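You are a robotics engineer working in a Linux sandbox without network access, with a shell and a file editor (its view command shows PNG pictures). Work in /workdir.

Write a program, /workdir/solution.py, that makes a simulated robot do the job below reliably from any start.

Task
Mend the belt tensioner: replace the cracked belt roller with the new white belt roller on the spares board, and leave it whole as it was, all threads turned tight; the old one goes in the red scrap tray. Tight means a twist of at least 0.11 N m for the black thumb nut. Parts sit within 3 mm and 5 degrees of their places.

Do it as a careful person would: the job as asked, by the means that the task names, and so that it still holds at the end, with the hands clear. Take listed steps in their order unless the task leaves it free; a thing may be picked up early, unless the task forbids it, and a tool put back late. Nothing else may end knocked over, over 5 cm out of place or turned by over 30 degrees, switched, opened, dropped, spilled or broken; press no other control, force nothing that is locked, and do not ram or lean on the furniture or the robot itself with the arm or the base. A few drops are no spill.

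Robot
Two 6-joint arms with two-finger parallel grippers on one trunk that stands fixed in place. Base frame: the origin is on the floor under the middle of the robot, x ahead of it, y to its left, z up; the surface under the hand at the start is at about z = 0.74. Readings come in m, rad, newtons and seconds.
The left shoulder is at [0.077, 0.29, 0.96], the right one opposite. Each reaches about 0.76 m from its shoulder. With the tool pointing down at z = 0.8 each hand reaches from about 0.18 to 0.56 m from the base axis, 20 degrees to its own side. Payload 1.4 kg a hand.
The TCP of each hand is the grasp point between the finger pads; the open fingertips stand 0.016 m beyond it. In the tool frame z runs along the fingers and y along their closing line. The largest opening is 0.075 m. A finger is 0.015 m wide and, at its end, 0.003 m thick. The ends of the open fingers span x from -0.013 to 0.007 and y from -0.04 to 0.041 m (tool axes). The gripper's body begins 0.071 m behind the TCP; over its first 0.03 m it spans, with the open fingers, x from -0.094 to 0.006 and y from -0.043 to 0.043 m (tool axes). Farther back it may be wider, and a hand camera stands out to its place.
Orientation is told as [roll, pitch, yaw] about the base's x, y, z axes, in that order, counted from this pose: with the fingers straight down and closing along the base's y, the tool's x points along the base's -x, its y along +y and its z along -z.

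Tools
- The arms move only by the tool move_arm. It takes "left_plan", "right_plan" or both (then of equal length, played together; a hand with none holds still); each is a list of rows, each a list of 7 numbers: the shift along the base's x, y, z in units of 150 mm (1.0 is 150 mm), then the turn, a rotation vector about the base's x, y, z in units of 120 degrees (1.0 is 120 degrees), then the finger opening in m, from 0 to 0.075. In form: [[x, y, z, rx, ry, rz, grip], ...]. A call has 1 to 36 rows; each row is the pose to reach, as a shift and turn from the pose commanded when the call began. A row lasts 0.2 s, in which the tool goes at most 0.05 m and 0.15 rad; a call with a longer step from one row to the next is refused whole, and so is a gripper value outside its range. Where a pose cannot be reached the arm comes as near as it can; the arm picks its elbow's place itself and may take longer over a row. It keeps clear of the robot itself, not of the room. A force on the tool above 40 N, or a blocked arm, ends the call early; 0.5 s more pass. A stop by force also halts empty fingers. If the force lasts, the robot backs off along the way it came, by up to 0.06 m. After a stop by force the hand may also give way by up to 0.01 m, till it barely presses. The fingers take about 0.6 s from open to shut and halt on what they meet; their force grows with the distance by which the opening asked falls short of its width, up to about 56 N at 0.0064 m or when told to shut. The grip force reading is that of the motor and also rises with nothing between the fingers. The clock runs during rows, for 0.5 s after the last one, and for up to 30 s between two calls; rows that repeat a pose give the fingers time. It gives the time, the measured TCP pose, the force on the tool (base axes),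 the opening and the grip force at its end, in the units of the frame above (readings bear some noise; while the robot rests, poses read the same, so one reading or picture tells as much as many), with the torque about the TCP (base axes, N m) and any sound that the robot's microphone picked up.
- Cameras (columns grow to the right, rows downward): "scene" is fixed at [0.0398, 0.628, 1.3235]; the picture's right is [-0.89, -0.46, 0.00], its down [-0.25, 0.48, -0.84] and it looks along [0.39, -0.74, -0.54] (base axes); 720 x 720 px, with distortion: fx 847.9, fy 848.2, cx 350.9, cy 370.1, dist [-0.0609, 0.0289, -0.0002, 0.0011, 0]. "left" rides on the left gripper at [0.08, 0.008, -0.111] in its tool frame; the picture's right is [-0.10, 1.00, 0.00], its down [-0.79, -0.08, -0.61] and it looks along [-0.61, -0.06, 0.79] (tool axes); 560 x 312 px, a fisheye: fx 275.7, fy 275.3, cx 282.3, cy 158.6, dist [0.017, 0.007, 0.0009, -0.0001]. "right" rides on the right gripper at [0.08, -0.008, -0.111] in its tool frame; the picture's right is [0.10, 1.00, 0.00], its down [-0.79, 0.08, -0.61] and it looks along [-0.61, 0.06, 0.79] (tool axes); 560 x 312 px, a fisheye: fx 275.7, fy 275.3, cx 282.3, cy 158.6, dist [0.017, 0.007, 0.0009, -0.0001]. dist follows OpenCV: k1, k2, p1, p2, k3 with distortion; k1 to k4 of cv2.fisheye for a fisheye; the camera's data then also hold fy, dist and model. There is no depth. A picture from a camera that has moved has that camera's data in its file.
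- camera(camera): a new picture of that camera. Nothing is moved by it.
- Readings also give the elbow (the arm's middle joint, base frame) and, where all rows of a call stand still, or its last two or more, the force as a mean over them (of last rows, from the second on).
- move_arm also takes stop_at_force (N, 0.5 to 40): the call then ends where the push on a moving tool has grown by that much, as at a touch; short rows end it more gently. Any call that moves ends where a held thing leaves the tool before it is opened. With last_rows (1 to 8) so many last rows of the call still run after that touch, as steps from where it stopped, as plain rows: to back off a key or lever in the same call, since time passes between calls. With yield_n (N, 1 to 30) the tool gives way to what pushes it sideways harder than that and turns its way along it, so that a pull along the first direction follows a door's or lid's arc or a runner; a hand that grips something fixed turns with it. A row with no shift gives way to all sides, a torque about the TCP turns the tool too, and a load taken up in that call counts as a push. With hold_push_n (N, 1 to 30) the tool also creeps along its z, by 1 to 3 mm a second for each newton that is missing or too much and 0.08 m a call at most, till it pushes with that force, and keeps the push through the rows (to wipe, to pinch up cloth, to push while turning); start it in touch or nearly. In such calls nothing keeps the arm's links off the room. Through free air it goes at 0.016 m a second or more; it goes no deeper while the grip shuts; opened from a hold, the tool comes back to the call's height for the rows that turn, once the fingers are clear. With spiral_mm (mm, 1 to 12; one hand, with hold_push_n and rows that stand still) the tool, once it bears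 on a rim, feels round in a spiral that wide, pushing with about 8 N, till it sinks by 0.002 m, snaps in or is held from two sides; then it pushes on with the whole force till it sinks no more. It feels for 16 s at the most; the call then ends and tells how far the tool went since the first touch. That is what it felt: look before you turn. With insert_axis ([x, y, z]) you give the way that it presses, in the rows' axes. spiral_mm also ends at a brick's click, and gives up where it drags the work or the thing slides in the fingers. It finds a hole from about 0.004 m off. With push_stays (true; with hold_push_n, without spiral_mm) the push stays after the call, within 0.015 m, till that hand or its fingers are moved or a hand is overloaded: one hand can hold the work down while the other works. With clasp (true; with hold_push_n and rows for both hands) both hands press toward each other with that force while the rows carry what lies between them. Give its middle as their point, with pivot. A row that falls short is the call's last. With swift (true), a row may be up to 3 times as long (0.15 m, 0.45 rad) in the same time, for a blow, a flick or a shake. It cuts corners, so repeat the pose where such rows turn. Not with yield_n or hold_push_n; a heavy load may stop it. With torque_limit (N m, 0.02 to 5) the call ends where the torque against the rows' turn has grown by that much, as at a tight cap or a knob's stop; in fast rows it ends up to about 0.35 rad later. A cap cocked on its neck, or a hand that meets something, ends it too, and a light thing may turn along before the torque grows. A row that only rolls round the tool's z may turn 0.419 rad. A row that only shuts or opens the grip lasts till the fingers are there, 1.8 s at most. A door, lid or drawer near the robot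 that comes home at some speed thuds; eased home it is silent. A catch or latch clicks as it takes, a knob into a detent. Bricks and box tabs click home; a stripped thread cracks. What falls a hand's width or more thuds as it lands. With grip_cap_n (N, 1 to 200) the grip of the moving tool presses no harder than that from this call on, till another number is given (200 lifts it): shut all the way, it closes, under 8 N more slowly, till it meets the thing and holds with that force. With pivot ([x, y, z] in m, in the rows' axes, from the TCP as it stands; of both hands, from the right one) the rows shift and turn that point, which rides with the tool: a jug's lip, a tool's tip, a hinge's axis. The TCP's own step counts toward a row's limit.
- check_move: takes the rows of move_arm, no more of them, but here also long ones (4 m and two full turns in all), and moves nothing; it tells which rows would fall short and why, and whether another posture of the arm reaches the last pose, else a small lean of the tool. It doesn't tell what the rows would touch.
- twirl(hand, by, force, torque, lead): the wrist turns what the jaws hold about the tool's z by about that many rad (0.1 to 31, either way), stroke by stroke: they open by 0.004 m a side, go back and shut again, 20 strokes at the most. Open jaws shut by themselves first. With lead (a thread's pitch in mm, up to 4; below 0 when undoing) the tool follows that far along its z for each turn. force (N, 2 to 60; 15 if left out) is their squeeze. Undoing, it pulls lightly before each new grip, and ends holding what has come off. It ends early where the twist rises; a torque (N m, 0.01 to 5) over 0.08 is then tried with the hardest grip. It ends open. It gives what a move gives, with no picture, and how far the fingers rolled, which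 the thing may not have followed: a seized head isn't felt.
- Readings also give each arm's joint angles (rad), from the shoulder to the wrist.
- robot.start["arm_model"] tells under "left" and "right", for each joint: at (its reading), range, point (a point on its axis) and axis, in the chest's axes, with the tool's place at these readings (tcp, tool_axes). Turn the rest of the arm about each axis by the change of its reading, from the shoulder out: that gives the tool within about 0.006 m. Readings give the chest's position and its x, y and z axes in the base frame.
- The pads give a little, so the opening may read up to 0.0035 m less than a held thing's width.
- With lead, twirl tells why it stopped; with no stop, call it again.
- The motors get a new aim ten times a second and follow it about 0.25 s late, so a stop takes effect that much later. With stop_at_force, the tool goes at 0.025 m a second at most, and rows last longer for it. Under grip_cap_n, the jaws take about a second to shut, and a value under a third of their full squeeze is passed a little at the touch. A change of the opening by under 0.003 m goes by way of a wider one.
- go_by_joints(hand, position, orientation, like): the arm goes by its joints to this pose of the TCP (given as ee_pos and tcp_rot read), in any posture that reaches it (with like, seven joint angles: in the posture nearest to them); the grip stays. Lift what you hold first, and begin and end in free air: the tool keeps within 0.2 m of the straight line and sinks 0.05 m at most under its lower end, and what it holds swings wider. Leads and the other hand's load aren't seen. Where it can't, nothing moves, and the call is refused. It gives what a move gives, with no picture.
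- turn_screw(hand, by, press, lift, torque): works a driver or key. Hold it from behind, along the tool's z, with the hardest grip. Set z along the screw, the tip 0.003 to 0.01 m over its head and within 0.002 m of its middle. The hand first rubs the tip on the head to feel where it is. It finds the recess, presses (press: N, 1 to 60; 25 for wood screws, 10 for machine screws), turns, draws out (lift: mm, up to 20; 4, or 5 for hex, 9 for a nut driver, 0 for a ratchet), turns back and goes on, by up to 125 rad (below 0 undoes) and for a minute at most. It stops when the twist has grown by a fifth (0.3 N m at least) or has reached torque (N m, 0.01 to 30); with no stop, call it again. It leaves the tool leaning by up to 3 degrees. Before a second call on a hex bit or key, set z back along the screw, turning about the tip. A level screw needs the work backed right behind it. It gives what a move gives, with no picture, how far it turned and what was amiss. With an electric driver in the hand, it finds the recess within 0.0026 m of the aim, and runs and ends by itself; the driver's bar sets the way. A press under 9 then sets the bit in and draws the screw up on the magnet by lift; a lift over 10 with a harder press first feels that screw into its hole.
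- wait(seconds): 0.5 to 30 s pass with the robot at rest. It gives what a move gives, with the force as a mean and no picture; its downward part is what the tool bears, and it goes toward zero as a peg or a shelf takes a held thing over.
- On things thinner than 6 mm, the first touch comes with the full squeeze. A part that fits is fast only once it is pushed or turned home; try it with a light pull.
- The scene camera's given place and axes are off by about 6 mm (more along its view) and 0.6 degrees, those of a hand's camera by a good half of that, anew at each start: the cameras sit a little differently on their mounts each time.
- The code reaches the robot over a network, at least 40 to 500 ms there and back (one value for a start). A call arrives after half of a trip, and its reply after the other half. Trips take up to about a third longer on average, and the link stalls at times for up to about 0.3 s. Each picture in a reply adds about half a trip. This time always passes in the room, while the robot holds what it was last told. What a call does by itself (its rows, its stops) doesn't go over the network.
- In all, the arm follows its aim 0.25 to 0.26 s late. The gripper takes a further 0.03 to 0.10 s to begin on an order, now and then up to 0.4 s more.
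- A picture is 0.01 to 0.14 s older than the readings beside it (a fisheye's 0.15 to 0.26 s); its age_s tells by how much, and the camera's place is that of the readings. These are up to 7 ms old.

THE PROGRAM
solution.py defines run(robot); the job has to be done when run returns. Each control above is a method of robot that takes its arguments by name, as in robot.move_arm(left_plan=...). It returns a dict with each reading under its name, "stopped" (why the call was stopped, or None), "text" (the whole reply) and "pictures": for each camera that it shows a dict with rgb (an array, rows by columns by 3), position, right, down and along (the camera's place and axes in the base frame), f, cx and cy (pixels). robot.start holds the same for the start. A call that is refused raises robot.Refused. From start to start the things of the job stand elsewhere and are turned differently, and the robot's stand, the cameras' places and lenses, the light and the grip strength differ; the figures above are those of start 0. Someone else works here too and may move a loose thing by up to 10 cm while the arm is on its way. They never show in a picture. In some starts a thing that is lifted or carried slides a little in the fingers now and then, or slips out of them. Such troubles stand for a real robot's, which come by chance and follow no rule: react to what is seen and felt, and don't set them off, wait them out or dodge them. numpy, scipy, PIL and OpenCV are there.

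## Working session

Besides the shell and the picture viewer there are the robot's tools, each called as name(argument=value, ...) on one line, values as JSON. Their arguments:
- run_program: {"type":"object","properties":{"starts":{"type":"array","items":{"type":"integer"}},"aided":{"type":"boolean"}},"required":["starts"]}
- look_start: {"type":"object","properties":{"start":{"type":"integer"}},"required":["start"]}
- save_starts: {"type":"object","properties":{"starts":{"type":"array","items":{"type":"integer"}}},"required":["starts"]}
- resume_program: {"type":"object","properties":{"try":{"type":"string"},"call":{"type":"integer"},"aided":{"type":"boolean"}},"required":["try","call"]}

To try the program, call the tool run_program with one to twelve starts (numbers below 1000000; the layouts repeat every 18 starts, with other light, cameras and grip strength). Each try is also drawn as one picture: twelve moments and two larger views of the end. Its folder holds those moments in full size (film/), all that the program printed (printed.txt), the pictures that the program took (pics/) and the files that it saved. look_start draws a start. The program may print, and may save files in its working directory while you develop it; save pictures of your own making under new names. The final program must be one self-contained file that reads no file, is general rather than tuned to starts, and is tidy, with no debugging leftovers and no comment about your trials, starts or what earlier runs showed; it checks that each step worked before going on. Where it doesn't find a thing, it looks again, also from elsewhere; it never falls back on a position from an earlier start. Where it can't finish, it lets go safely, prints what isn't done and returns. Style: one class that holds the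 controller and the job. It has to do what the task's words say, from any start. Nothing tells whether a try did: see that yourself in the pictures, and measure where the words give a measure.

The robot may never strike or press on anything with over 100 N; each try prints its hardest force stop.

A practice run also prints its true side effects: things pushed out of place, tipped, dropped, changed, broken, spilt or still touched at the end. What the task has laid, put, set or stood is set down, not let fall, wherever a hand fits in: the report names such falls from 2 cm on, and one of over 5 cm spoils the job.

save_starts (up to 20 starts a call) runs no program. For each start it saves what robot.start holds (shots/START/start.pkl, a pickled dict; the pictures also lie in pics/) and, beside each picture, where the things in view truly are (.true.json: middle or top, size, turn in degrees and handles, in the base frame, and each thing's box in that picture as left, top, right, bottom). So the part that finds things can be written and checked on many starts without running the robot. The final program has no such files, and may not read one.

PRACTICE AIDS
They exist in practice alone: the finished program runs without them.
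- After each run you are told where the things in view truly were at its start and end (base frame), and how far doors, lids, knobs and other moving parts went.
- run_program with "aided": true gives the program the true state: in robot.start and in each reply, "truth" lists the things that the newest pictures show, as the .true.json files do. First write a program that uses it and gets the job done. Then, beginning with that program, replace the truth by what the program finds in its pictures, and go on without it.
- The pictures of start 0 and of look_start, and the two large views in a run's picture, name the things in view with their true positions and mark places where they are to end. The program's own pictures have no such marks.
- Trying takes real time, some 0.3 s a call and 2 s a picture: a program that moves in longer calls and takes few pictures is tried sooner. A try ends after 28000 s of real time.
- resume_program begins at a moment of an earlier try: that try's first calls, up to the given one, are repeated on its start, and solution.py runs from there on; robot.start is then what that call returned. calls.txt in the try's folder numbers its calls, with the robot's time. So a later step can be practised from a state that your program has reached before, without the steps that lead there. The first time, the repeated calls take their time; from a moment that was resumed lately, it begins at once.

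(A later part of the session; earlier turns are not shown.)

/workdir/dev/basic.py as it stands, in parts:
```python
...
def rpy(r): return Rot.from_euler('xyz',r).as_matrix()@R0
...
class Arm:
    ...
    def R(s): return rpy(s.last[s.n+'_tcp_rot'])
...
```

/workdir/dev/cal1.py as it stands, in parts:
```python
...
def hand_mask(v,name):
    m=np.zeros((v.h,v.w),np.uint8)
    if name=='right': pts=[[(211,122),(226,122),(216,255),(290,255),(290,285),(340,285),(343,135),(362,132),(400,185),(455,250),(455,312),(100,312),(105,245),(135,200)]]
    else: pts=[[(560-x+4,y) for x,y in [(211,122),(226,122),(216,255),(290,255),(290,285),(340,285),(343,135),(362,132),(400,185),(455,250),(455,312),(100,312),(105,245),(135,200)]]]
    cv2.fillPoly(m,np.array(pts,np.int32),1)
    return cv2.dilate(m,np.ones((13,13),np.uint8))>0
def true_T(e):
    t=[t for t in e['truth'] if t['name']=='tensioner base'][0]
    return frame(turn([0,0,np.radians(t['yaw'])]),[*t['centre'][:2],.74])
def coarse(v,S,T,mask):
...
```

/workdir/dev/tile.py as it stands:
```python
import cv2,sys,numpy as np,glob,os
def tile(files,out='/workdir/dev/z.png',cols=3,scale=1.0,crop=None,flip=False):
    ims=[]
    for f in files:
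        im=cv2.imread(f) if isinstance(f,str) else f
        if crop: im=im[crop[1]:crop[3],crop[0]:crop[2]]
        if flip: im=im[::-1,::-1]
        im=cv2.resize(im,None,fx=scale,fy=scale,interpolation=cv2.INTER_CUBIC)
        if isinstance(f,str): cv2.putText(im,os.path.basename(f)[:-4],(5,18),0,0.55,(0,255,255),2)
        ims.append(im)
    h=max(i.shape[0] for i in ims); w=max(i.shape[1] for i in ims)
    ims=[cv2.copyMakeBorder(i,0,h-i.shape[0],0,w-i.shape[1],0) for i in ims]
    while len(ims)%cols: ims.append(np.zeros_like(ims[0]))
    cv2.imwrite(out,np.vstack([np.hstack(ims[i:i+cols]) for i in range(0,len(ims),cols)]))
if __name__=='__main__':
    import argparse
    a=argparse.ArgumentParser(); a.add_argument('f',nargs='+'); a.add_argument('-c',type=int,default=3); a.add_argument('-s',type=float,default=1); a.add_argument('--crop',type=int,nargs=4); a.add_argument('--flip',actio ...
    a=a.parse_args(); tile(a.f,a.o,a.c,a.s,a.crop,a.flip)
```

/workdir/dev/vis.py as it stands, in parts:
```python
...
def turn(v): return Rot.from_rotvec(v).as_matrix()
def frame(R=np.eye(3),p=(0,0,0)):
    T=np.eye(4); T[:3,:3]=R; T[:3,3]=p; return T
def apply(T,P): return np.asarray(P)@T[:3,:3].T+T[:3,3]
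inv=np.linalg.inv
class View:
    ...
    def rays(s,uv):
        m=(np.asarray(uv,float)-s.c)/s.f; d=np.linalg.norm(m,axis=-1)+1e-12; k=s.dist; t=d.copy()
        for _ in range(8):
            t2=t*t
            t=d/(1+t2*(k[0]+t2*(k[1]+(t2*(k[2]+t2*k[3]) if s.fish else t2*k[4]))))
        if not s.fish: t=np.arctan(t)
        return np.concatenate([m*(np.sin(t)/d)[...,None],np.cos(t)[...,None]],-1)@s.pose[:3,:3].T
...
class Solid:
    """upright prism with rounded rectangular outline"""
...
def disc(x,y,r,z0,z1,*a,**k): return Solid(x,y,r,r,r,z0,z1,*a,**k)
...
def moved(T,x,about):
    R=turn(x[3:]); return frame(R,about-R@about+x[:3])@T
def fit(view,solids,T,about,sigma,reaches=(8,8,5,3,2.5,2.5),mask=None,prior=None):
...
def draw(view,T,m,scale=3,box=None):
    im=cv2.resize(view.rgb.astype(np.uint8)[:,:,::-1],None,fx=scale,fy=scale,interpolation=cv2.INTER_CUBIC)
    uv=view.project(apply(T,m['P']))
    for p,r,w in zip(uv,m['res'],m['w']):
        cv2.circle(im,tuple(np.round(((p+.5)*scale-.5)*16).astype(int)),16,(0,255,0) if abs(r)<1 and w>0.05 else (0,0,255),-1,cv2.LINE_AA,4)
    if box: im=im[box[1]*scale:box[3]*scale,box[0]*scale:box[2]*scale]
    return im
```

```bash
cd /workdir; cat > dev/cal3.py <<'E'
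import sys,pickle; sys.path.insert(0,'/workdir/dev')
from cal1 import *
from scipy.optimize import least_squares
np.set_printoptions(linewidth=200,suppress=True)
def tens():
    S=[Solid(0,0,.08,.05,.005,0,.0117,'grey',.4,bottom=False,step=.005),
       Solid(0,0,.075,.02,.001,.012,.034),
       Solid(0,0,.0619,.0219,.008,.0338,.04,'orange',1.)]
    S+=[disc(0,y,.004,.0406,.0406,'screw',1.) for y in(-.012,.012)]
    for x in(.038,-.038):
        S+=[disc(x,0,.018,.043,.0455,None),disc(x,0,.015,.0455,.0605),disc(x,0,.018,.0605,.063,'bright' if x<0 else None,.3,bottom=False),
            disc(x,0,.0128,.0687,.08,'dark',.7),disc(x,0,.005,.0803,.0803,'brass',1.)]
    return S
J=[0,1,3,4,5,6]
def chain(m,q):
    T=frame(p=[0,0,.96]); axes=[]
    for k,j in enumerate(J):
        a=np.array(m['axis'][j]); a=a/np.linalg.norm(a); p=np.array(m['point'][j]); R=turn(a*(q[k]-m['at'][j]))
        axes.append((T[:3,:3]@a,apply(T,p)))
        T=T@frame(R,p-R@p)
    u,_,vt=np.linalg.svd(np.array(m['tool_axes']).T)
    return T@frame(u@vt,m['tcp']),axes
def grav(m,q):
    T,ax=chain(m,q); pts=[a[1] for a in ax]
    ms=[((pts[1]+pts[2])/2,1.2,1),((pts[2]+pts[3])/2,1.0,2),(pts[3],.4,3),(pts[4],.4,4),(apply(T,[-.04,0,-.09]),.7,5)]
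    return np.array([sum(a@np.cross(c-p,[0,0,-9.8*w]) for c,w,l in ms if l>=k) for k,(a,p) in enumerate(ax)])
def delta(A,B,about): return np.r_[apply(A,about)-apply(B,about),Rot.from_matrix(A[:3,:3]@B[:3,:3].T).as_rotvec()]
if __name__=='__main__':
  D=pickle.load(open('/workdir/dev/cal1.pkl','rb')); _,Ts=pickle.load(open('/workdir/dev/cal2.pkl','rb')); ab=np.array([.038,0,.07]); S=tens()
  obs={}
  for d,T in zip(D,Ts):
    s,k,e=d[:3]; v=View(e['pic']); n=e['cam']
    T,m=fit(v,S,T,ab,np.array([.02]*3+[.1]*3),(4,3,2.5),mask=hand_mask(v,n))
    if m['good']<.75 or len(m['P'])<60: print('skip',s,k,m['good'],len(m['P'])); continue
    tool=frame(rpy(e['read'][n+'_tcp_rot']),e['read'][n+'_ee_pos'])
    obs.setdefault((s,n),[]).append(dict(T=T,H=m['H'],q=np.array(e['read'][n+'_joint angles'])[J],cam=v.pose,tool=tool,T0=true_T(e),tag=e['tag'],F=e['read'][n+'_contact_force']))
  pickle.dump(obs,open('/workdir/dev/cal3.pkl','wb'))
E
python3 dev/cal3.py
cat > dev/cal4.py <<'E'
import sys,pickle; sys.path.insert(0,'/workdir/dev')
from cal3 import *
obs=pickle.load(open('/workdir/dev/cal3.pkl','rb')); ab=np.array([.038,0,.07])
for (s,n),O in obs.items():
    am=pickle.load(open(f'/workdir/shots/{s}/start.pkl','rb'))['arm_model'][n]
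    for o in O:
        o['F0']=chain(am,o['q'])[0]; o['g']=grav(am,o['q'])
        o['W']=np.linalg.cholesky(np.linalg.inv(np.linalg.inv(o['H'])*1.0+np.diag([.0003]*3+[.002]*3)**2)).T
    if s==0: print('fk err',np.abs([delta(o['F0'],o['tool'],np.zeros(3)) for o in O]).max(0).round(4), (inv(O[0]['tool'])@O[0]['cam']).round(4).tolist()); print(np.array([o['g'] for o in O]).round(2)[[0,3,5]])
    def errs(x):
        out=[]
        for o in O:
            F=chain(am,o['q']+x[:6]+x[12:18]*o['g'])[0]; tool=F@inv(o['F0'])@o['tool']
            cam=tool@moved(inv(o['tool'])@o['cam'],x[6:12],np.array([.08,0,-.111]))
            T0=moved(o['T0'],np.r_[x[18:20],0,0,0,x[20]],o['T0'][:3,3])
            out.append(delta(o['cam']@inv(cam)@T0,o['T'],ab))
        return np.array(out)
    for sag in(1e-6,.01):
        sig=np.r_[[.05]*6,[.003]*3,[.006]*3,[sag]*6,.0003,.0003,.005]
        r=least_squares(lambda x:np.r_[np.concatenate([o['W']@e for o,e in zip(O,errs(x*sig))]),x],np.zeros(21)); x=r.x*sig
        E=errs(x)
        print(s,n[0],'cost %.0f'%r.cost,'rms',(np.sqrt((E**2).mean(0))*([1e3]*3+[57.3]*3)).round(1),'dq',np.degrees(x[:6]).round(1),'cam',(x[6:9]*1e3).round(1),np.degrees(x[9:12]).round(1),'sag',np.degrees(x[13:17]).round(2) if sag>1e-4 else '')
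E
python3 dev/cal4.py
```

```text
skip 4 9 0.9673469387755101 35
skip 4 15 1.0 44
skip 4 17 0.9683794466403162 37
skip 13 15 0.9800569800569802 48
skip 13 16 0.976271186440678 37
skip 5 9 1.0 21
skip 5 15 1.0 31
skip 5 16 1.0 31
skip 5 17 1.0 9
fk err [0.0004 0.0004 0.0005 0.0011 0.0015 0.0026] [[0.0973, -0.7871, -0.6091, 0.0799], [0.9953, 0.0769, 0.0596, -0.008], [-0.0001, -0.612, 0.7908, -0.1115], [0.0, 0.0, 0.0, 1.0]]
[[ 0.    9.24  5.3   0.36  0.01 -0.  ]
 [ 0.    9.29  4.99  0.32 -0.04 -0.  ]
 [ 0.    7.9   5.09  0.66  0.    0.  ]]
0 r cost 146 rms [1.5 1.  2.2 0.3 0.3 0.4] dq [-2.2  2.9 -1.7  3.3 -1.3 -0.5] cam [ 5.2 -0.8 -9.1] [-0.  0.  0.] sag 
0 r cost 81 rms [1.2 0.9 1.5 0.4 0.2 0.5] dq [-2.   3.8 -0.2  4.2 -1.  -0.3] cam [ 7.  -1.7 -2. ] [-0.1  0.2  0.1] sag [-0.15 -0.56  1.63 -1.45]
fk err [0.0006 0.0005 0.0008 0.0016 0.0017 0.0029] [[-0.0972, -0.7881, -0.6079, 0.0801], [0.9953, -0.0769, -0.0594, 0.0072], [0.0001, -0.6108, 0.7918, -0.1118], [0.0, 0.0, 0.0, 1.0]]
[[ 0.   10.62  5.63  0.69  0.01 -0.  ]
 [ 0.   11.02  5.4   0.57  0.12  0.  ]
 [ 0.    9.43  5.32  0.93 -0.    0.  ]]
0 l cost 114 rms [1.4 0.9 2.  0.2 0.2 0.4] dq [-0.4  1.7 -0.3  1.4  3.   1.4] cam [ 0.6 -0.9 -9.2] [0.6 0.4 0. ] sag 
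0 l cost 45 rms [0.9 0.5 0.7 0.4 0.2 0.4] dq [-0.3  3.1  1.5  1.9  3.   1.6] cam [ 3.2 -0.6 -3.4] [ 0.5  0.6 -0. ] sag [-0.17 -0.5   0.95 -0.21]
4 r cost 58 rms [0.9 0.7 0.9 0.1 0.2 0.2] dq [-0.5 -1.2  1.9 -0.8 -0.9 -1.4] cam [-4.7  3.1  3.6] [-0.3  0.2 -0.1] sag 
4 r cost 56 rms [0.8 0.7 0.8 0.1 0.2 0.2] dq [-0.5 -1.   0.2 -0.7 -0.9 -1.3] cam [-4.3  3.   3.7] [-0.3  0.2 -0.1] sag [ 0.    0.23  0.2  -0.29]
4 l cost 25 rms [0.6 0.4 0.5 0.2 0.4 0.2] dq [ 0.5 -1.   1.2 -0.5  1.6  1.9] cam [-2.4  0.6  5.8] [-0.3  0.3 -0.1] sag 
4 l cost 24 rms [0.6 0.4 0.5 0.1 0.3 0.2] dq [ 0.5 -1.1  0.7 -0.5  1.6  2. ] cam [-1.9  0.7  6.3] [-0.3  0.3 -0.1] sag [ 0.01  0.02  0.39 -0.08]
8 r cost 117 rms [1.1 0.8 1.6 0.2 0.2 0.3] dq [-0.9  1.7 -0.6  1.6  1.6  0.4] cam [-3.6  2.1  0.1] [ 0.2 -0.1 -0.1] sag 
8 r cost 64 rms [0.8 0.6 1.1 0.3 0.1 0.3] dq [-0.8  2.1 -0.8  2.   1.6  0.4] cam [-2.3  1.8  5.3] [ 0.2  0.1 -0.1] sag [-0.09 -0.13  1.24 -1.48]
8 l cost 58 rms [0.8 0.8 0.8 0.1 0.3 0.2] dq [-2.2  1.2  0.1  1.2 -1.5  0.7] cam [ 1.3  0.2 -1.2] [ 0.3 -0.1 -0. ] sag 
8 l cost 40 rms [0.5 0.8 0.8 0.3 0.1 0.2] dq [-2.2  1.4  0.4  1.5 -1.5  0.7] cam [2.3 0.4 2.3] [ 0.3  0.  -0. ] sag [-0.06 -0.17  0.85 -0.95]
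13 r cost 122 rms [1.2 0.8 2.1 0.2 0.2 0.2] dq [-0.3  2.6 -2.2  2.7  1.4 -2.8] cam [  3.4   1.3 -12.5] [-0.1 -0.  -0. ] sag 
13 r cost 54 rms [0.9 0.7 1.3 0.3 0.2 0.2] dq [-0.2  3.5 -1.1  3.5  1.5 -2.6] cam [ 4.8  0.9 -5. ] [-0.1  0.2 -0. ] sag [-0.19 -0.44  1.33 -1.06]
13 l cost 60 rms [0.6 1.1 1.4 1.1 0.2 1.1] dq [ 2.2 -1.5  1.9 -4.9  1.3 -3.1] cam [2.1 4.  1.2] [-0.5 -0.1 -0.1] sag 
13 l cost 54 rms [0.7 1.  1.5 1.  0.2 1.1] dq [ 2.2 -2.4  0.7 -5.4  1.4 -3.1] cam [ 1.5  4.2 -2.2] [-0.5 -0.1 -0.1] sag [ 0.11  0.3  -0.51 -0.06]
17 r cost 81 rms [0.9 0.6 1.4 0.1 0.2 0.2] dq [-1.4  1.5 -0.6  1.3 -0.8  1. ] cam [ 4.9  1.4 -7.3] [-0.2  0.1 -0. ] sag 
17 r cost 45 rms [0.7 0.4 0.8 0.2 0.2 0.3] dq [-1.3  1.9  0.3  1.9 -0.7  1.1] cam [ 6.   1.1 -1.9] [-0.2  0.2 -0. ] sag [-0.11 -0.32  1.07 -0.75]
17 l cost 48 rms [1.  0.5 1.  0.2 0.2 0.3] dq [-0.6 -0.   1.3  0.5  0.6  1.2] cam [2.6 2.2 1. ] [ 0.6  0.1 -0.1] sag 
17 l cost 38 rms [0.9 0.6 0.7 0.2 0.2 0.3] dq [-0.6  0.4  1.8  0.6  0.7  1.3] cam [3.4 2.3 3.1] [ 0.6  0.2 -0.1] sag [-0.07 -0.14  0.33 -0.01]
5 r cost 123 rms [0.6 1.  1.4 0.4 0.2 0.4] dq [ 0.2 -1.8  3.  -2.1  0.2  2.4] cam [-0.8  2.8  3.1] [ 0.1 -0.1 -0.1] sag 
5 r cost 109 rms [0.5 0.9 1.4 0.5 0.3 0.4] dq [ 0.2 -1.7  2.3 -2.   0.2  2.5] cam [-1.8  2.7  2.2] [ 0.1  0.1 -0. ] sag [-0.03  0.3  -1.32  0.08]
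5 l cost 26 rms [0.2 0.6 0.8 0.3 0.1 0.2] dq [ 0.8 -3.3  4.4 -4.3  0.5  0.1] cam [0.2 2.  6.3] [-0.1 -0.2 -0. ] sag 
5 l cost 17 rms [0.4 0.5 0.7 0.3 0.2 0.2] dq [ 0.8 -4.1  6.3 -4.6  0.5  0.1] cam [-1.2  2.2  3.6] [-0.  -0.1 -0.1] sag [ 0.07 -0.23 -0.64 -0.  ]
```

```bash
cd /workdir; cat > dev/cal5.py <<'E'
import sys,pickle; sys.path.insert(0,'/workdir/dev')
from cal3 import *
obs=pickle.load(open('/workdir/dev/cal3.pkl','rb')); ab=np.array([.038,0,.07])
tot={}
for (s,n),O in obs.items():
    if (s,n) in[(13,'left')]: continue
    st=pickle.load(open(f'/workdir/shots/{s}/start.pkl','rb')); am=st['arm_model'][n]
    L=[e for e in pickle.load(open(f'/workdir/runs/004_start{s}/log.pkl','rb')) if e['cam']==n]
    for o in O:
        o['F0'],ax=chain(am,o['q']); o['g']=grav(am,o['q'])
        o['W']=np.linalg.cholesky(np.linalg.inv(np.linalg.inv(o['H'])*1.0+np.diag([.0003]*3+[.002]*3)**2)).T
        e=[e for e in L if np.allclose(np.array(e['read'][n+'_joint angles'])[J],o['q'])][0]
        p=o['tool'][:3,3]; Jm=np.array([np.r_[np.cross(a,p-c),a] for a,c in ax]).T
        o['tau']=Jm.T@np.r_[e['read'][n+'_contact_force'],e['read'][n+'_torque']]
        o['lag']=np.linalg.solve(Jm,delta(o['tool'],frame(e['cR'],e['cp']),np.zeros(3)))
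    qm=np.mean([o['q'] for o in O],0)
    if (s,n)==(0,'right'):
        for o in O: print(o['tag'],o['tau'].round(2),np.degrees(o['lag']).round(2))
    def errs(x,mode):
        out=[]
        for o in O:
            ex={'none':0*qm,'scale':o['q']-qm,'sag':o['g']/3,'tau':np.tanh(o['tau']/np.array([1,1,1,.05,.05,.05]))*.2,'lag':o['lag']*30,'tcp':0*qm,'base':0*qm}[mode]
            F=chain(am,o['q']+x[:6]+x[12:18]*ex)[0]; tool=F@inv(o['F0'])@o['tool']
            cam=tool@moved(inv(o['tool'])@o['cam'],x[6:12]+(np.r_[x[12:15],0,0,0] if mode=='tcp' else 0),np.array([.08,0,-.111]))
            T0=moved(o['T0'],np.r_[x[18:20],0,0,0,x[20]]+(x[12:18] if mode=='base' else 0),o['T0'][:3,3])
            out.append(delta(o['cam']@inv(cam)@T0,o['T'],ab))
        return np.array(out)
    line=''
    for mode in('none','scale','sag','tau','lag','tcp','base'):
        sig=np.r_[[.05]*6,[.003]*3,[.006]*3,[.03]*6,.0003,.0003,.005]
        r=least_squares(lambda x:np.r_[np.concatenate([o['W']@e for o,e in zip(O,errs(x*sig,mode))]),x],np.zeros(21),max_nfev=5); x=r.x*sig
        line+=' %s %.0f'%(mode,r.cost); tot[mode]=tot.get(mode,0)+r.cost
        if mode in('base','scale','tau') and s in (0,13): print('    ',mode,np.degrees(x[:6]).round(1),(x[6:9]*1e3).round(1),x[12:18].round(3))
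    print(s,n,line)
print(tot)
E
python3 dev/cal5.py
```

```text
(0.12, 10, 0) [ 0.19  0.94  2.76  2.18 -0.14 -0.01] [-0.28  0.44 -0.84  0.33 -0.75 -0.35]
(0.07, 10, 0) [-0.22 -0.5  -0.21  0.14  0.02 -0.02] [-0.19  0.37 -0.98  0.71 -0.69 -0.32]
(0.035, 10, 0) [-0.11 -0.81 -0.33  0.19 -0.04 -0.05] [-0.21  0.08 -0.45  0.47 -0.62 -0.28]
(0.035, 10, -40) [ 0.15 -0.41 -2.1  -1.76 -0.14  0.1 ] [ 0.11  0.18 -0.09 -0.44 -0.4  -0.69]
(0.035, 10, 40) [-0.31 -0.71 -2.61 -2.04  0.18 -0.15] [-0.11  0.15  0.02 -0.12  0.37  0.55]
(0.04, 25, 0) [-0.15 -0.2  -1.92 -1.41  0.06 -0.12] [ 0.07  0.42 -0.4   0.76 -0.42 -0.69]
(0.07, 30, -25) [-0.17  1.64  1.5   0.43 -0.03 -0.11] [-0.11  0.1   0.03 -0.28 -0.58 -0.86]
(0.07, 30, 25) [ 0.57  0.59  2.42  1.66 -0.17  0.23] [ 0.19 -0.2   0.04 -0.22  0.63  0.54]
(0.12, 10, 0) [-0.46  0.73  2.43  1.95  0.13 -0.11] [-0.   -0.14  0.09 -0.26 -0.43 -0.76]
     scale [-2.   2.7 -3.3  4.8 -1.  -0.3] [ 7.5 -1.6 -2.7] [-0.038 -0.008  0.008 -0.011  0.019 -0.01 ]
     tau [-2.1  3.  -1.8  3.1 -0.9 -0.7] [  5.   -1.2 -10.1] [ 0.063  0.052 -0.037  0.031 -0.012  0.007]
     base [-0.4  2.   2.5  2.6 -1.6  1. ] [ 8.  -1.9  0.3] [-0.031 -0.003 -0.022 -0.017  0.041 -0.004]
0 right  none 146 scale 54 sag 81 tau 83 lag 115 tcp 140 base 57
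     scale [-0.3  1.2 -1.7  2.9  3.   1.6] [ 4.5 -0.6 -2. ] [ 0.006 -0.004  0.016 -0.     0.009 -0.002]
     tau [-0.4  1.6 -0.6  1.8  2.7  1.4] [ 0.9 -1.2 -7.7] [-0.01   0.011 -0.02   0.006  0.005  0.01 ]
     base [-0.3 -2.   2.5  1.5  2.5  1.9] [ 5.8 -0.4 -2.3] [-0.009  0.006  0.005 -0.019 -0.    -0.   ]
0 left  none 114 scale 41 sag 45 tau 71 lag 68 tcp 109 base 41
4 right  none 58 scale 54 sag 56 tau 42 lag 37 tcp 56 base 53
4 left  none 25 scale 22 sag 24 tau 13 lag 11 tcp 22 base 23
8 right  none 117 scale 44 sag 64 tau 52 lag 27 tcp 116 base 54
8 left  none 58 scale 29 sag 40 tau 29 lag 34 tcp 57 base 30
     scale [-0.2  2.1 -3.3  3.8  1.6 -2.6] [ 4.9  0.9 -6.1] [-0.024 -0.009  0.016  0.002  0.016 -0.006]
     tau [-0.2  2.4 -2.2  2.7  1.8 -2.4] [  3.7   0.7 -11.8] [ 0.075  0.038 -0.024  0.001 -0.016  0.016]
     base [ 0.3  0.6  1.7  2.1  1.2 -2. ] [ 5.1  0.6 -5.5] [-0.02  -0.012 -0.012 -0.013  0.023 -0.005]
13 right  none 122 scale 39 sag 54 tau 74 lag 101 tcp 113 base 44
17 right  none 81 scale 39 sag 45 tau 56 lag 39 tcp 76 base 42
17 left  none 48 scale 39 sag 38 tau 40 lag 24 tcp 47 base 26
5 right  none 123 scale 104 sag 109 tau 90 lag 102 tcp 122 base 103
5 left  none 26 scale 14 sag 17 tau 10 lag 12 tcp 23 base 10
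{'none': np.float64(918.134161366863), 'scale': np.float64(480.6683272377827), 'sag': np.float64(572.6448519420684), 'tau': np.float64(561.1242475534661), 'lag': np.float64(568.0140829291935), 'tcp': np.float64(880.8268417378633), 'base': np.float64(484.52022322531025)}
```

```bash
cd /workdir; cat > dev/t1.py <<'E'
import sys,pickle; sys.path.insert(0,'/workdir/dev')
from cal3 import *
from tile import tile
L=pickle.load(open('/workdir/runs/003_start0/log.pkl','rb')); ab=np.array([.038,0,.07]); ims=[]
for e in L:
    if 'right' in e.get('pictures',{}):
        v=View(e['pictures']['right']); S=tens(); T0=true_T(e); mask=hand_mask(v,'right')
        T=coarse(v,S,T0,mask); T,m=fit(v,S,T,ab,np.array([.02]*3+[.1]*3),mask=mask)
        print((delta(T,T0,ab)*([1e3]*3+[57.3]*3)).round(1),m['good'],v.pose[:3,3])
L=pickle.load(open('/workdir/runs/004_start0/log.pkl','rb'))
for k in (2,5): print(L[k]['pic']['position'],L[k]['read']['right_ee_pos'])
tile([L[k]['pic']['rgb'][:,:,::-1].copy() for k in (2,5)]+['/workdir/runs/003_start0/pics/015_right.png'],cols=3)
E
python3 dev/t1.py
```

```text
[ 9.5 19.  -0.8  1.5 -4.   1.9] 0.9775280898876405 [ 0.3235 -0.1277  1.0237]
[10.1 21.4 -3.3  2.2 -4.7  1.5] 0.9748822605965463 [ 0.325  -0.1265  0.9773]
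[ 7.9 19.7 -3.5  2.1 -4.6  1.5] 0.9713774597495526 [ 0.3266 -0.1264  0.9568]
[16.3 23.6  8.5  2.5 -5.6  1. ] 0.948216340621404 [ 0.2936 -0.1505  0.9806]
[11.3 21.2  9.3  2.1 -5.2  0.3] 0.7684288905435592 [ 0.2943 -0.1499  0.9314]
[ 7.8 20.4  9.9  2.  -4.9  0.4] 0.835956917978459 [ 0.2939 -0.1494  0.9111]
[ 0.3139 -0.1382  0.9527] [0.3896, -0.0755, 0.8564]
[ 0.2953 -0.1508  0.9275] [0.3875, -0.0757, 0.8585]
```

View /workdir/dev/z.png

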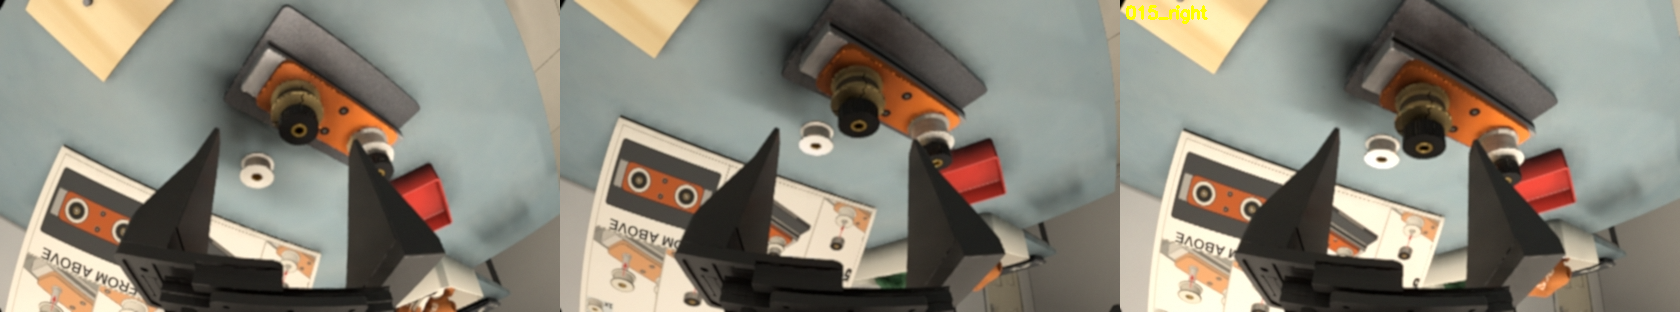

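save_starts(starts=[18,19,20,21,22,23,24,25,26,27,28,29,30,31,32,33,34,35,36,37])

```text
shots/18: start.pkl, pics/000_scene.true.json, pics/000_right.true.json, pics/000_left.true.json
shots/19: start.pkl, pics/000_scene.true.json, pics/000_right.true.json, pics/000_left.true.json
shots/20: start.pkl, pics/000_scene.true.json, pics/000_right.true.json, pics/000_left.true.json
shots/21: start.pkl, pics/000_scene.true.json, pics/000_right.true.json, pics/000_left.true.json
shots/22: start.pkl, pics/000_scene.true.json, pics/000_right.true.json, pics/000_left.true.json
shots/23: start.pkl, pics/000_scene.true.json, pics/000_right.true.json, pics/000_left.true.json
shots/24: start.pkl, pics/000_scene.true.json, pics/000_right.true.json, pics/000_left.true.json
shots/25: start.pkl, pics/000_scene.true.json, pics/000_right.true.json, pics/000_left.true.json
shots/26: start.pkl, pics/000_scene.true.json, pics/000_right.true.json, pics/000_left.true.json
shots/27: start.pkl, pics/000_scene.true.json, pics/000_right.true.json, pics/000_left.true.json
shots/28: start.pkl, pics/000_scene.true.json, pics/000_right.true.json, pics/000_left.true.json
shots/29: start.pkl, pics/000_scene.true.json, pics/000_right.true.json, pics/000_left.true.json
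shots/30: start.pkl, pics/000_scene.true.json, pics/000_right.true.json, pics/000_left.true.json
shots/31: start.pkl, pics/000_scene.true.json, pics/000_right.true.json, pics/000_left.true.json
shots/32: start.pkl, pics/000_scene.true.json, pics/000_right.true.json, pics/000_left.true.json
shots/33: start.pkl, pics/000_scene.true.json, pics/000_right.true.json, pics/000_left.true.json
shots/34: start.pkl, pics/000_scene.true.json, pics/000_right.true.json, pics/000_left.true.json
shots/35: start.pkl, pics/000_scene.true.json, pics/000_right.true.json, pics/000_left.true.json
shots/36: start.pkl, pics/000_scene.true.json, pics/000_right.true.json, pics/000_left.true.json
shots/37: start.pkl, pics/000_scene.true.json, pics/000_right.true.json, pics/000_left.true.json
```

save_starts(starts=[38,39,40,41,42,43,44,45,46,47,48,49,50,51,52,53])

```text
shots/38: start.pkl, pics/000_scene.true.json, pics/000_right.true.json, pics/000_left.true.json
shots/39: start.pkl, pics/000_scene.true.json, pics/000_right.true.json, pics/000_left.true.json
shots/40: start.pkl, pics/000_scene.true.json, pics/000_right.true.json, pics/000_left.true.json
shots/41: start.pkl, pics/000_scene.true.json, pics/000_right.true.json, pics/000_left.true.json
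shots/42: start.pkl, pics/000_scene.true.json, pics/000_right.true.json, pics/000_left.true.json
shots/43: start.pkl, pics/000_scene.true.json, pics/000_right.true.json, pics/000_left.true.json
shots/44: start.pkl, pics/000_scene.true.json, pics/000_right.true.json, pics/000_left.true.json
shots/45: start.pkl, pics/000_scene.true.json, pics/000_right.true.json, pics/000_left.true.json
shots/46: start.pkl, pics/000_scene.true.json, pics/000_right.true.json, pics/000_left.true.json
shots/47: start.pkl, pics/000_scene.true.json, pics/000_right.true.json, pics/000_left.true.json
shots/48: start.pkl, pics/000_scene.true.json, pics/000_right.true.json, pics/000_left.true.json
shots/49: start.pkl, pics/000_scene.true.json, pics/000_right.true.json, pics/000_left.true.json
shots/50: start.pkl, pics/000_scene.true.json, pics/000_right.true.json, pics/000_left.true.json
shots/51: start.pkl, pics/000_scene.true.json, pics/000_right.true.json, pics/000_left.true.json
shots/52: start.pkl, pics/000_scene.true.json, pics/000_right.true.json, pics/000_left.true.json
shots/53: start.pkl, pics/000_scene.true.json, pics/000_right.true.json, pics/000_left.true.json
```

```bash
cd /workdir; cat > dev/fing.py <<'E'
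import sys,pickle; sys.path.insert(0,'/workdir/dev')
from cal3 import *
from tile import tile
ims=[]
for n in('left','right'):
    A=[];M=[]
    for s in range(54):
        st=pickle.load(open(f'/workdir/shots/{s}/start.pkl','rb')); p=st['pictures'][n]; v=View(p)
        tool=frame(rpy(st[n+'_tcp_rot']),st[n+'_ee_pos']); M.append(np.r_[(inv(tool)@v.pose)[:3].ravel(),v.f,v.c,v.dist,v.w,v.h])
        A.append(v.rgb)
    M=np.array(M); print(n,M.mean(0).round(4),M.std(0).round(4))
    im=np.median(A,0); im=(255*(im/255)**.6).astype(np.uint8)[:,:,::-1].copy(); ims.append(im)
tile(ims,cols=1,scale=3,crop=(80,100,480,312))
import json
for s in(0,18,36,6,24,42):
    print(s,[(t['name'][:6],t.get('centre'),t.get('tilt')) for t in json.load(open(f'/workdir/shots/{s}/pics/000_scene.true.json'))['things'] if t['name'][:3] in('whi','ten','red')])
E
python3 dev/fing.py
```

```text
left [ -0.0973  -0.787   -0.6092   0.0805   0.9952  -0.077   -0.0596   0.0079  -0.      -0.6121   0.7908  -0.1117 275.7    275.3    282.3    158.6      0.017    0.007    0.0009  -0.0001 560.     312.    ] [0.0009 0.0007 0.0009 0.0005 0.0001 0.0009 0.001  0.0006 0.001  0.0008 0.0007 0.0002 0.     0.     0.     0.     0.     0.     0.     0.     0.     0.    ]
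right [  0.0973  -0.787   -0.6092   0.0805   0.9953   0.077    0.0596  -0.0079  -0.      -0.6121   0.7908  -0.1116 275.7    275.3    282.3    158.6      0.017    0.007    0.0009  -0.0001 560.     312.    ] [0.0009 0.0006 0.0008 0.0006 0.0001 0.0009 0.0009 0.0003 0.0009 0.0008 0.0006 0.0005 0.     0.     0.     0.     0.     0.     0.     0.     0.     0.    ]
0 [('tensio', [0.386, -0.038, 0.776], 0), ('white ', [0.382, 0.0, 0.793], 0), ('white ', [0.495, -0.037, 0.75], 0), ('red sc', None, None), ('red sc', [0.434, 0.172, 0.755], 0)]
18 [('tensio', [0.386, -0.038, 0.776], 0), ('white ', [0.382, 0.0, 0.793], 0), ('white ', [0.495, -0.037, 0.75], 0), ('red sc', None, None), ('red sc', [0.434, 0.172, 0.755], 0)]
36 [('tensio', [0.386, -0.038, 0.776], 0), ('white ', [0.382, 0.0, 0.793], 0), ('white ', [0.495, -0.037, 0.75], 0), ('red sc', None, None), ('red sc', [0.434, 0.172, 0.755], 0)]
6 [('tensio', [0.354, -0.097, 0.776], 0), ('white ', [0.337, -0.063, 0.793], 0), ('white ', [0.428, -0.302, 0.756], 24), ('red sc', None, None), ('red sc', [0.394, 0.118, 0.755], 0)]
24 [('tensio', [0.354, -0.096, 0.776], 0), ('white ', [0.337, -0.063, 0.793], 0), ('white ', [0.428, -0.302, 0.756], 24), ('red sc', None, None), ('red sc', [0.394, 0.118, 0.755], 0), ('white ', [0.655, 0.465, 0.782], 0)]
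42 [('tensio', [0.354, -0.097, 0.776], 0), ('white ', [0.337, -0.063, 0.793], 0), ('white ', [0.428, -0.302, 0.756], 24), ('red sc', None, None), ('red sc', [0.394, 0.118, 0.755], 0)]
```

View /workdir/dev/z.png

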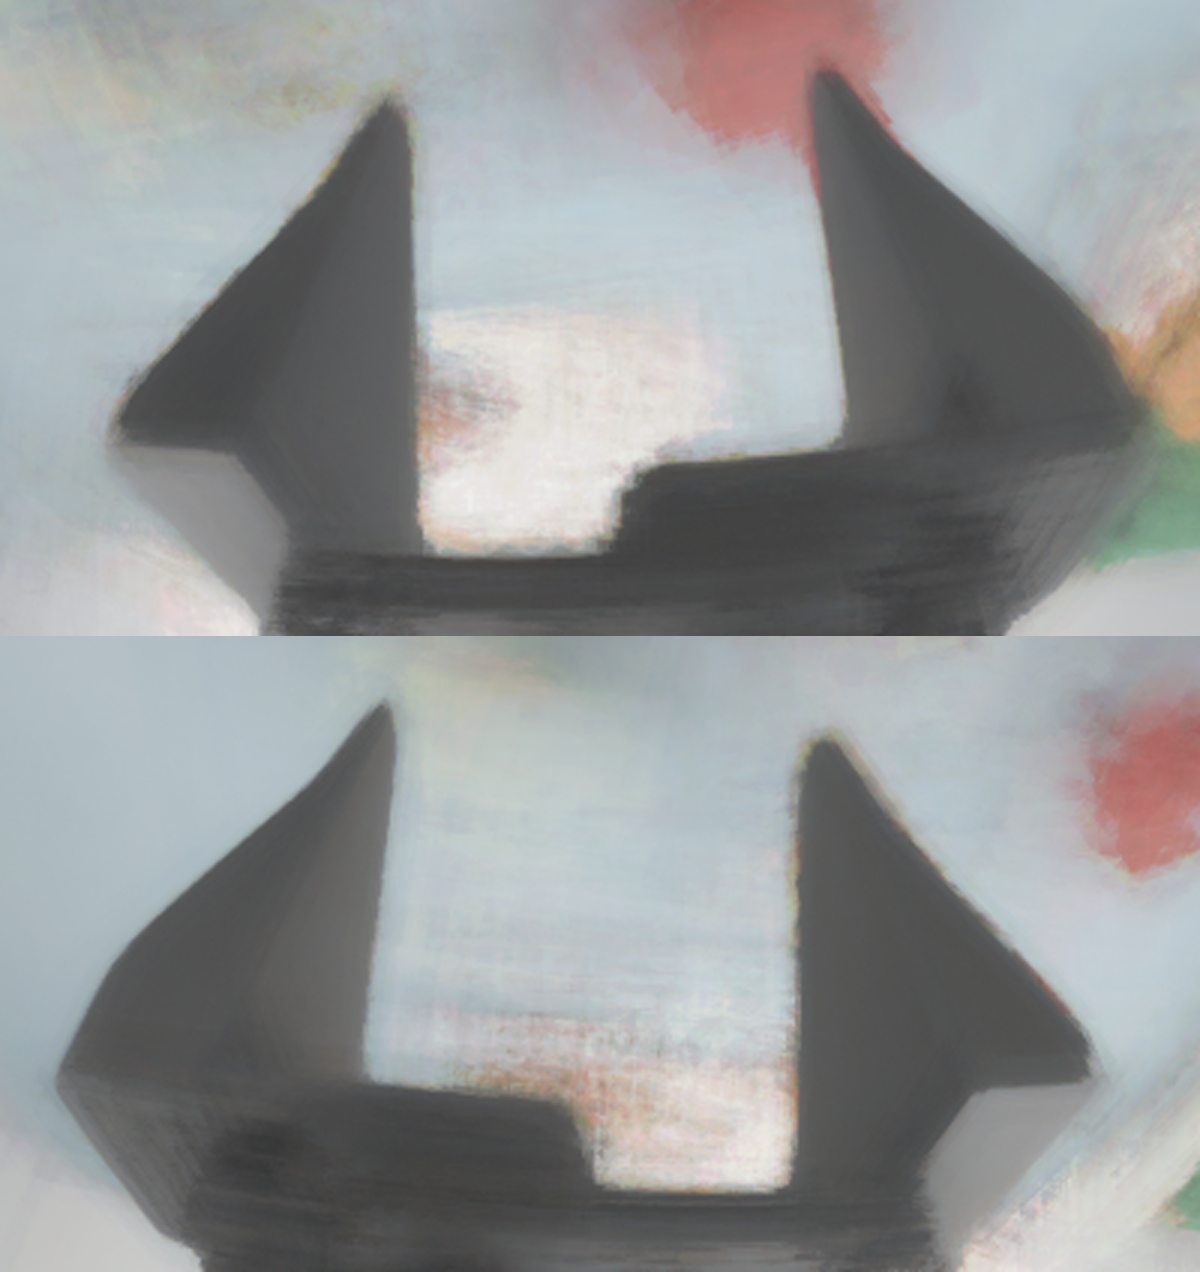

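```bash
cd /workdir; cat > dev/fing2.py <<'E'
import sys,pickle; sys.path.insert(0,'/workdir/dev')
from cal3 import *
for n in('left','right'):
    A=[];M=[]
    for s in range(54):
        st=pickle.load(open(f'/workdir/shots/{s}/start.pkl','rb')); p=st['pictures'][n]; v=View(p)
        tool=frame(rpy(st[n+'_tcp_rot']),st[n+'_ee_pos']); M.append(inv(tool)@v.pose); A.append(v.rgb.max(2))
    v.pose=np.mean(M,0); im=np.median(A,0); o=v.pose[:3,3]
    def cross(row,x0,x1):
        xs=np.arange(x0,x1,1 if x1>x0 else -1); p=im[row,xs]; g=np.gradient(gaussian_filter1d(p,1.2)); j=g[1:-1].argmax()+1
        return xs[j]+(xs[1]-xs[0])*.5*(g[j-1]-g[j+1])/(g[j-1]-2*g[j]+g[j+1])
    for sg,cx in((-1,212),(1,355)):
        top=[r for r in range(100,160) if im[r,cx-8:cx+8].min()<100][0]
        print(n,sg,'top row',top)
        I=[];O=[]
        for row in top+np.array([2,5,10,15,20,30,40,55,70,90,110]):
            c=cx-8+im[row,cx-8:cx+8].argmin() if row<top+12 else cx+sg*10
            u=cross(row,c,c-sg*30); d=v.rays([u,row]); P=o+d*(sg*.0375-o[1])/d[1]; I.append((P[[0,2]]*1e3).round(1).tolist())
            u=cross(row,c,c+sg*min(130,12+int((row-top)*1.3))); d=v.rays([u,row]); P=o+d*(.006-o[0])/d[0]; O.append([round(sg*P[1]*1e3-37.5,1),round(P[2]*1e3,1)])
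        print('  inner x,z',I); print('  outer dy,z',np.array(O).tolist())
E
python3 dev/fing2.py
```

```text
left -1 top row 131
  inner x,z [[4.2, 15.3], [1.0, 17.1], [-0.5, 14.3], [-3.7, 13.9], [-5.7, 11.8], [-9.4, 7.3], [-13.3, 3.2], [-18.2, -3.7], [-23.6, -10.0], [-33.6, -15.9], [-36.2, -27.8]]
  outer dy,z [[3.1, 13.1], [3.7, 10.2], [5.0, 5.6], [6.7, 1.3], [7.0, -3.1], [8.7, -11.0], [11.4, -18.3], [15.0, -28.3], [18.9, -37.4], [23.9, -48.7], [26.1, -59.1]]
left 1 top row 123
  inner x,z [[-1.0, 20.4], [-3.2, 20.7], [-6.4, 20.4], [-7.0, 16.0], [-8.7, 13.6], [-12.3, 8.9], [-16.9, 5.7], [-21.3, -1.9], [-25.0, -9.9], [-30.8, -19.0], [-35.6, -28.7]]
  outer dy,z [[3.8, 8.3], [4.3, 5.2], [5.2, 0.4], [6.0, -4.2], [6.8, -8.5], [9.4, -16.7], [12.3, -24.3], [16.6, -34.6], [20.7, -44.0], [24.1, -55.0], [26.0, -64.7]]
right -1 top row 122
  inner x,z [[8.3, 6.0], [5.8, 7.2], [1.9, 8.5], [-1.2, 8.4], [-3.2, 6.5], [-7.5, 3.4], [-10.9, -0.8], [-16.2, -6.7], [-20.8, -13.3], [-26.2, -22.3], [-35.4, -28.1]]
  outer dy,z [[4.5, 9.3], [5.4, 6.1], [6.2, 1.2], [7.0, -3.4], [7.7, -7.8], [10.1, -16.0], [13.2, -23.7], [17.5, -34.1], [21.3, -43.5], [24.3, -54.5], [24.5, -63.9]]
right 1 top row 134
  inner x,z [[2.2, 15.4], [0.3, 15.2], [-3.1, 15.0], [-7.0, 15.6], [-9.0, 13.5], [-13.7, 10.0], [-16.3, 4.3], [-21.6, -2.6], [-27.4, -8.6], [-32.0, -19.4], [-38.7, -28.0]]
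  outer dy,z [[4.0, 10.3], [5.4, 7.6], [4.9, 2.8], [7.9, -1.2], [6.7, -5.6], [9.4, -13.2], [11.4, -20.4], [15.5, -30.1], [19.6, -39.1], [23.9, -50.3], [23.2, -60.3]]
```

```bash
cd /workdir; cat > dev/fing3.py <<'E'
import sys,pickle; sys.path.insert(0,'/workdir/dev')
from cal3 import *
from tile import tile
# polylines for the LEFT hand; the right one is its mirror image in y
OUT={-1:[[3.3,13],[5,5.6],[7,-3.1],[8.9,-11],[11.4,-18.3],[15,-28.3],[18.9,-37.4]],1:[[4,9],[5.6,.8],[7.2,-8],[9.7,-16.4],[12.7,-24],[17,-34.3],[21,-43.8]]}
INN={-1:[[-1,15],[-5,13.5],[-11,8],[-15,3],[-20,-4],[-25,-10],[-31,-19]],1:[[-1,15],[-5,13.5],[-11,8],[-15,3],[-20,-4],[-25,-10],[-31,-19]]}
def lines(n,w=.075):
    m=1 if n=='left' else -1; L=[]
    for sg in(-1,1):
        o=np.array(OUT[sg])*1e-3; i=np.array(INN[sg])*1e-3
        L.append((np.c_[np.full(len(o),.006),m*sg*(w/2+o[:,0]),o[:,1]],np.array([0,m*sg,0.]),('o',sg)))
        L.append((np.c_[i[:,0],np.full(len(i),m*sg*w/2),i[:,1]],np.array([0,-m*sg,0.]),('i',sg)))
    return L
class Line:
    cue='dark'; weight=1.
    def __init__(s,P,out): s.P=P; s.out=out
    def edges(s,eye,n=None):
        t=np.linspace(0,len(s.P)-1,25)[:-1]+.125; k=t.astype(int); f=(t-k)[:,None]
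        return s.P[k]*(1-f)+s.P[k+1]*f,(s.P[k+1]-s.P[k])*100,np.tile(s.out,(len(t),1)),t>-1
    def hides(s,P,eye,m): return np.zeros(len(P),bool)
def finger_model(n,w=.075): return [Line(P,o) for P,o,_ in lines(n,w)]
if __name__=='__main__':
  Vs=[]
  for n in('left','right'):
    for s in range(54):
        st=pickle.load(open(f'/workdir/shots/{s}/start.pkl','rb')); v=View(st['pictures'][n])
        tool=frame(rpy(st[n+'_tcp_rot']),st[n+'_ee_pos']); v.pose=inv(tool)@v.pose; Vs.append([n,s,v,np.eye(4)])
  sig=np.array([.003]*3+[.004]*3)
  for it in range(6):
    H=np.eye(28)*1.;b=np.zeros(28); X=[];good=[]
    for e in Vs:
        n,s,v,T=e; S=finger_model(n)
        T,m=fit(v,S,T,np.zeros(3),sig,(12,8,5,3,2.5) if it<2 else (4,2.5),prior=np.eye(4)); e[3]=T; X.append(delta(T,np.eye(4),np.zeros(3))*([1,1,1,1,1,1] if n=='left' else [1,-1,1,-1,1,-1])); good.append(m['good'])
        t=(np.linspace(0,6,25)[:-1]+.125)[m['idx']%24]; k=t.astype(int); f=t-k; K=np.zeros((len(t),28)); Ci=inv(v.pose)
        for j in range(len(t)):
            li=m['I'][j]; d=S[li].out if li%2==0 else np.array([-1.,0,0])
            g=((v.pix(apply(Ci@T,m['P'][j]+1e-3*d))-v.pix(apply(Ci@T,m['P'][j])))*m['n'][j]).sum()
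            K[j,li*7+k[j]]=g*(1-f[j]); K[j,li*7+k[j]+1]=g*f[j]
        # residual of the template with the mean offset taken out
        w=m['w']/(1+(m['res']/.7)**2); H+=K.T@(K*w[:,None]); b+=K.T@(w*m['res'])
        e.append(m) if len(e)==4 else e.__setitem__(4,m)
    x=-np.linalg.solve(H,b); mean=np.median(X,0)
    for li,(sg,D) in enumerate([(-1,OUT),(-1,INN),(1,OUT),(1,INN)]):
        A=np.array(D[sg],float); A[:,0]+=x[li*7:li*7+7]*(1 if li%2==0 else -1)
        # move the template by the median offset, along the viewing rays back into its plane
        P=(np.c_[np.full(7,6.),sg*(37.5+A[:,0]),A[:,1]] if li%2==0 else np.c_[A[:,0],np.full(7,sg*37.5),A[:,1]])*1e-3
        P=apply(moved(np.eye(4),mean,np.zeros(3)),P); o=Vs[0][2].pose[:3,3]; d=P-o
        if li%2==0: P=o+d*((.006-o[0])/d[:,0])[:,None]; A=np.c_[sg*P[:,1]-.0375,P[:,2]]*1e3
        else: P=o+d*((sg*.0375-o[1])/d[:,1])[:,None]; A=P[:,[0,2]]*1e3
        D[sg]=A.round(2).tolist()
    print(it,(mean*([1e3]*3+[57.3]*3)).round(2),(np.std(X,0)*([1e3]*3+[57.3]*3)).round(2),np.mean(good).round(3),np.min(good).round(2))
  print('OUT=',OUT);print('INN=',INN); pickle.dump((OUT,INN),open('/workdir/dev/fing3.pkl','wb'))
  tile([draw(e[2],e[3],e[4],2,(130,100,430,260)) for e in Vs[::18]],cols=3)
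else:
  OUT,INN=pickle.load(open('/workdir/dev/fing3.pkl','rb'))
E
python3 dev/fing3.py
```

```text
0 [-0.28  0.24 -0.56  0.09 -0.06 -0.05] [3.2  2.34 3.58 0.09 0.03 0.05] 0.94 0.56Traceback (most recent call last):
  File "/workdir/dev/fing3.py", line 32, in <module>
    n,s,v,T=e; S=finger_model(n)
    ^^^^^^^
ValueError: too many values to unpack (expected 4)
```

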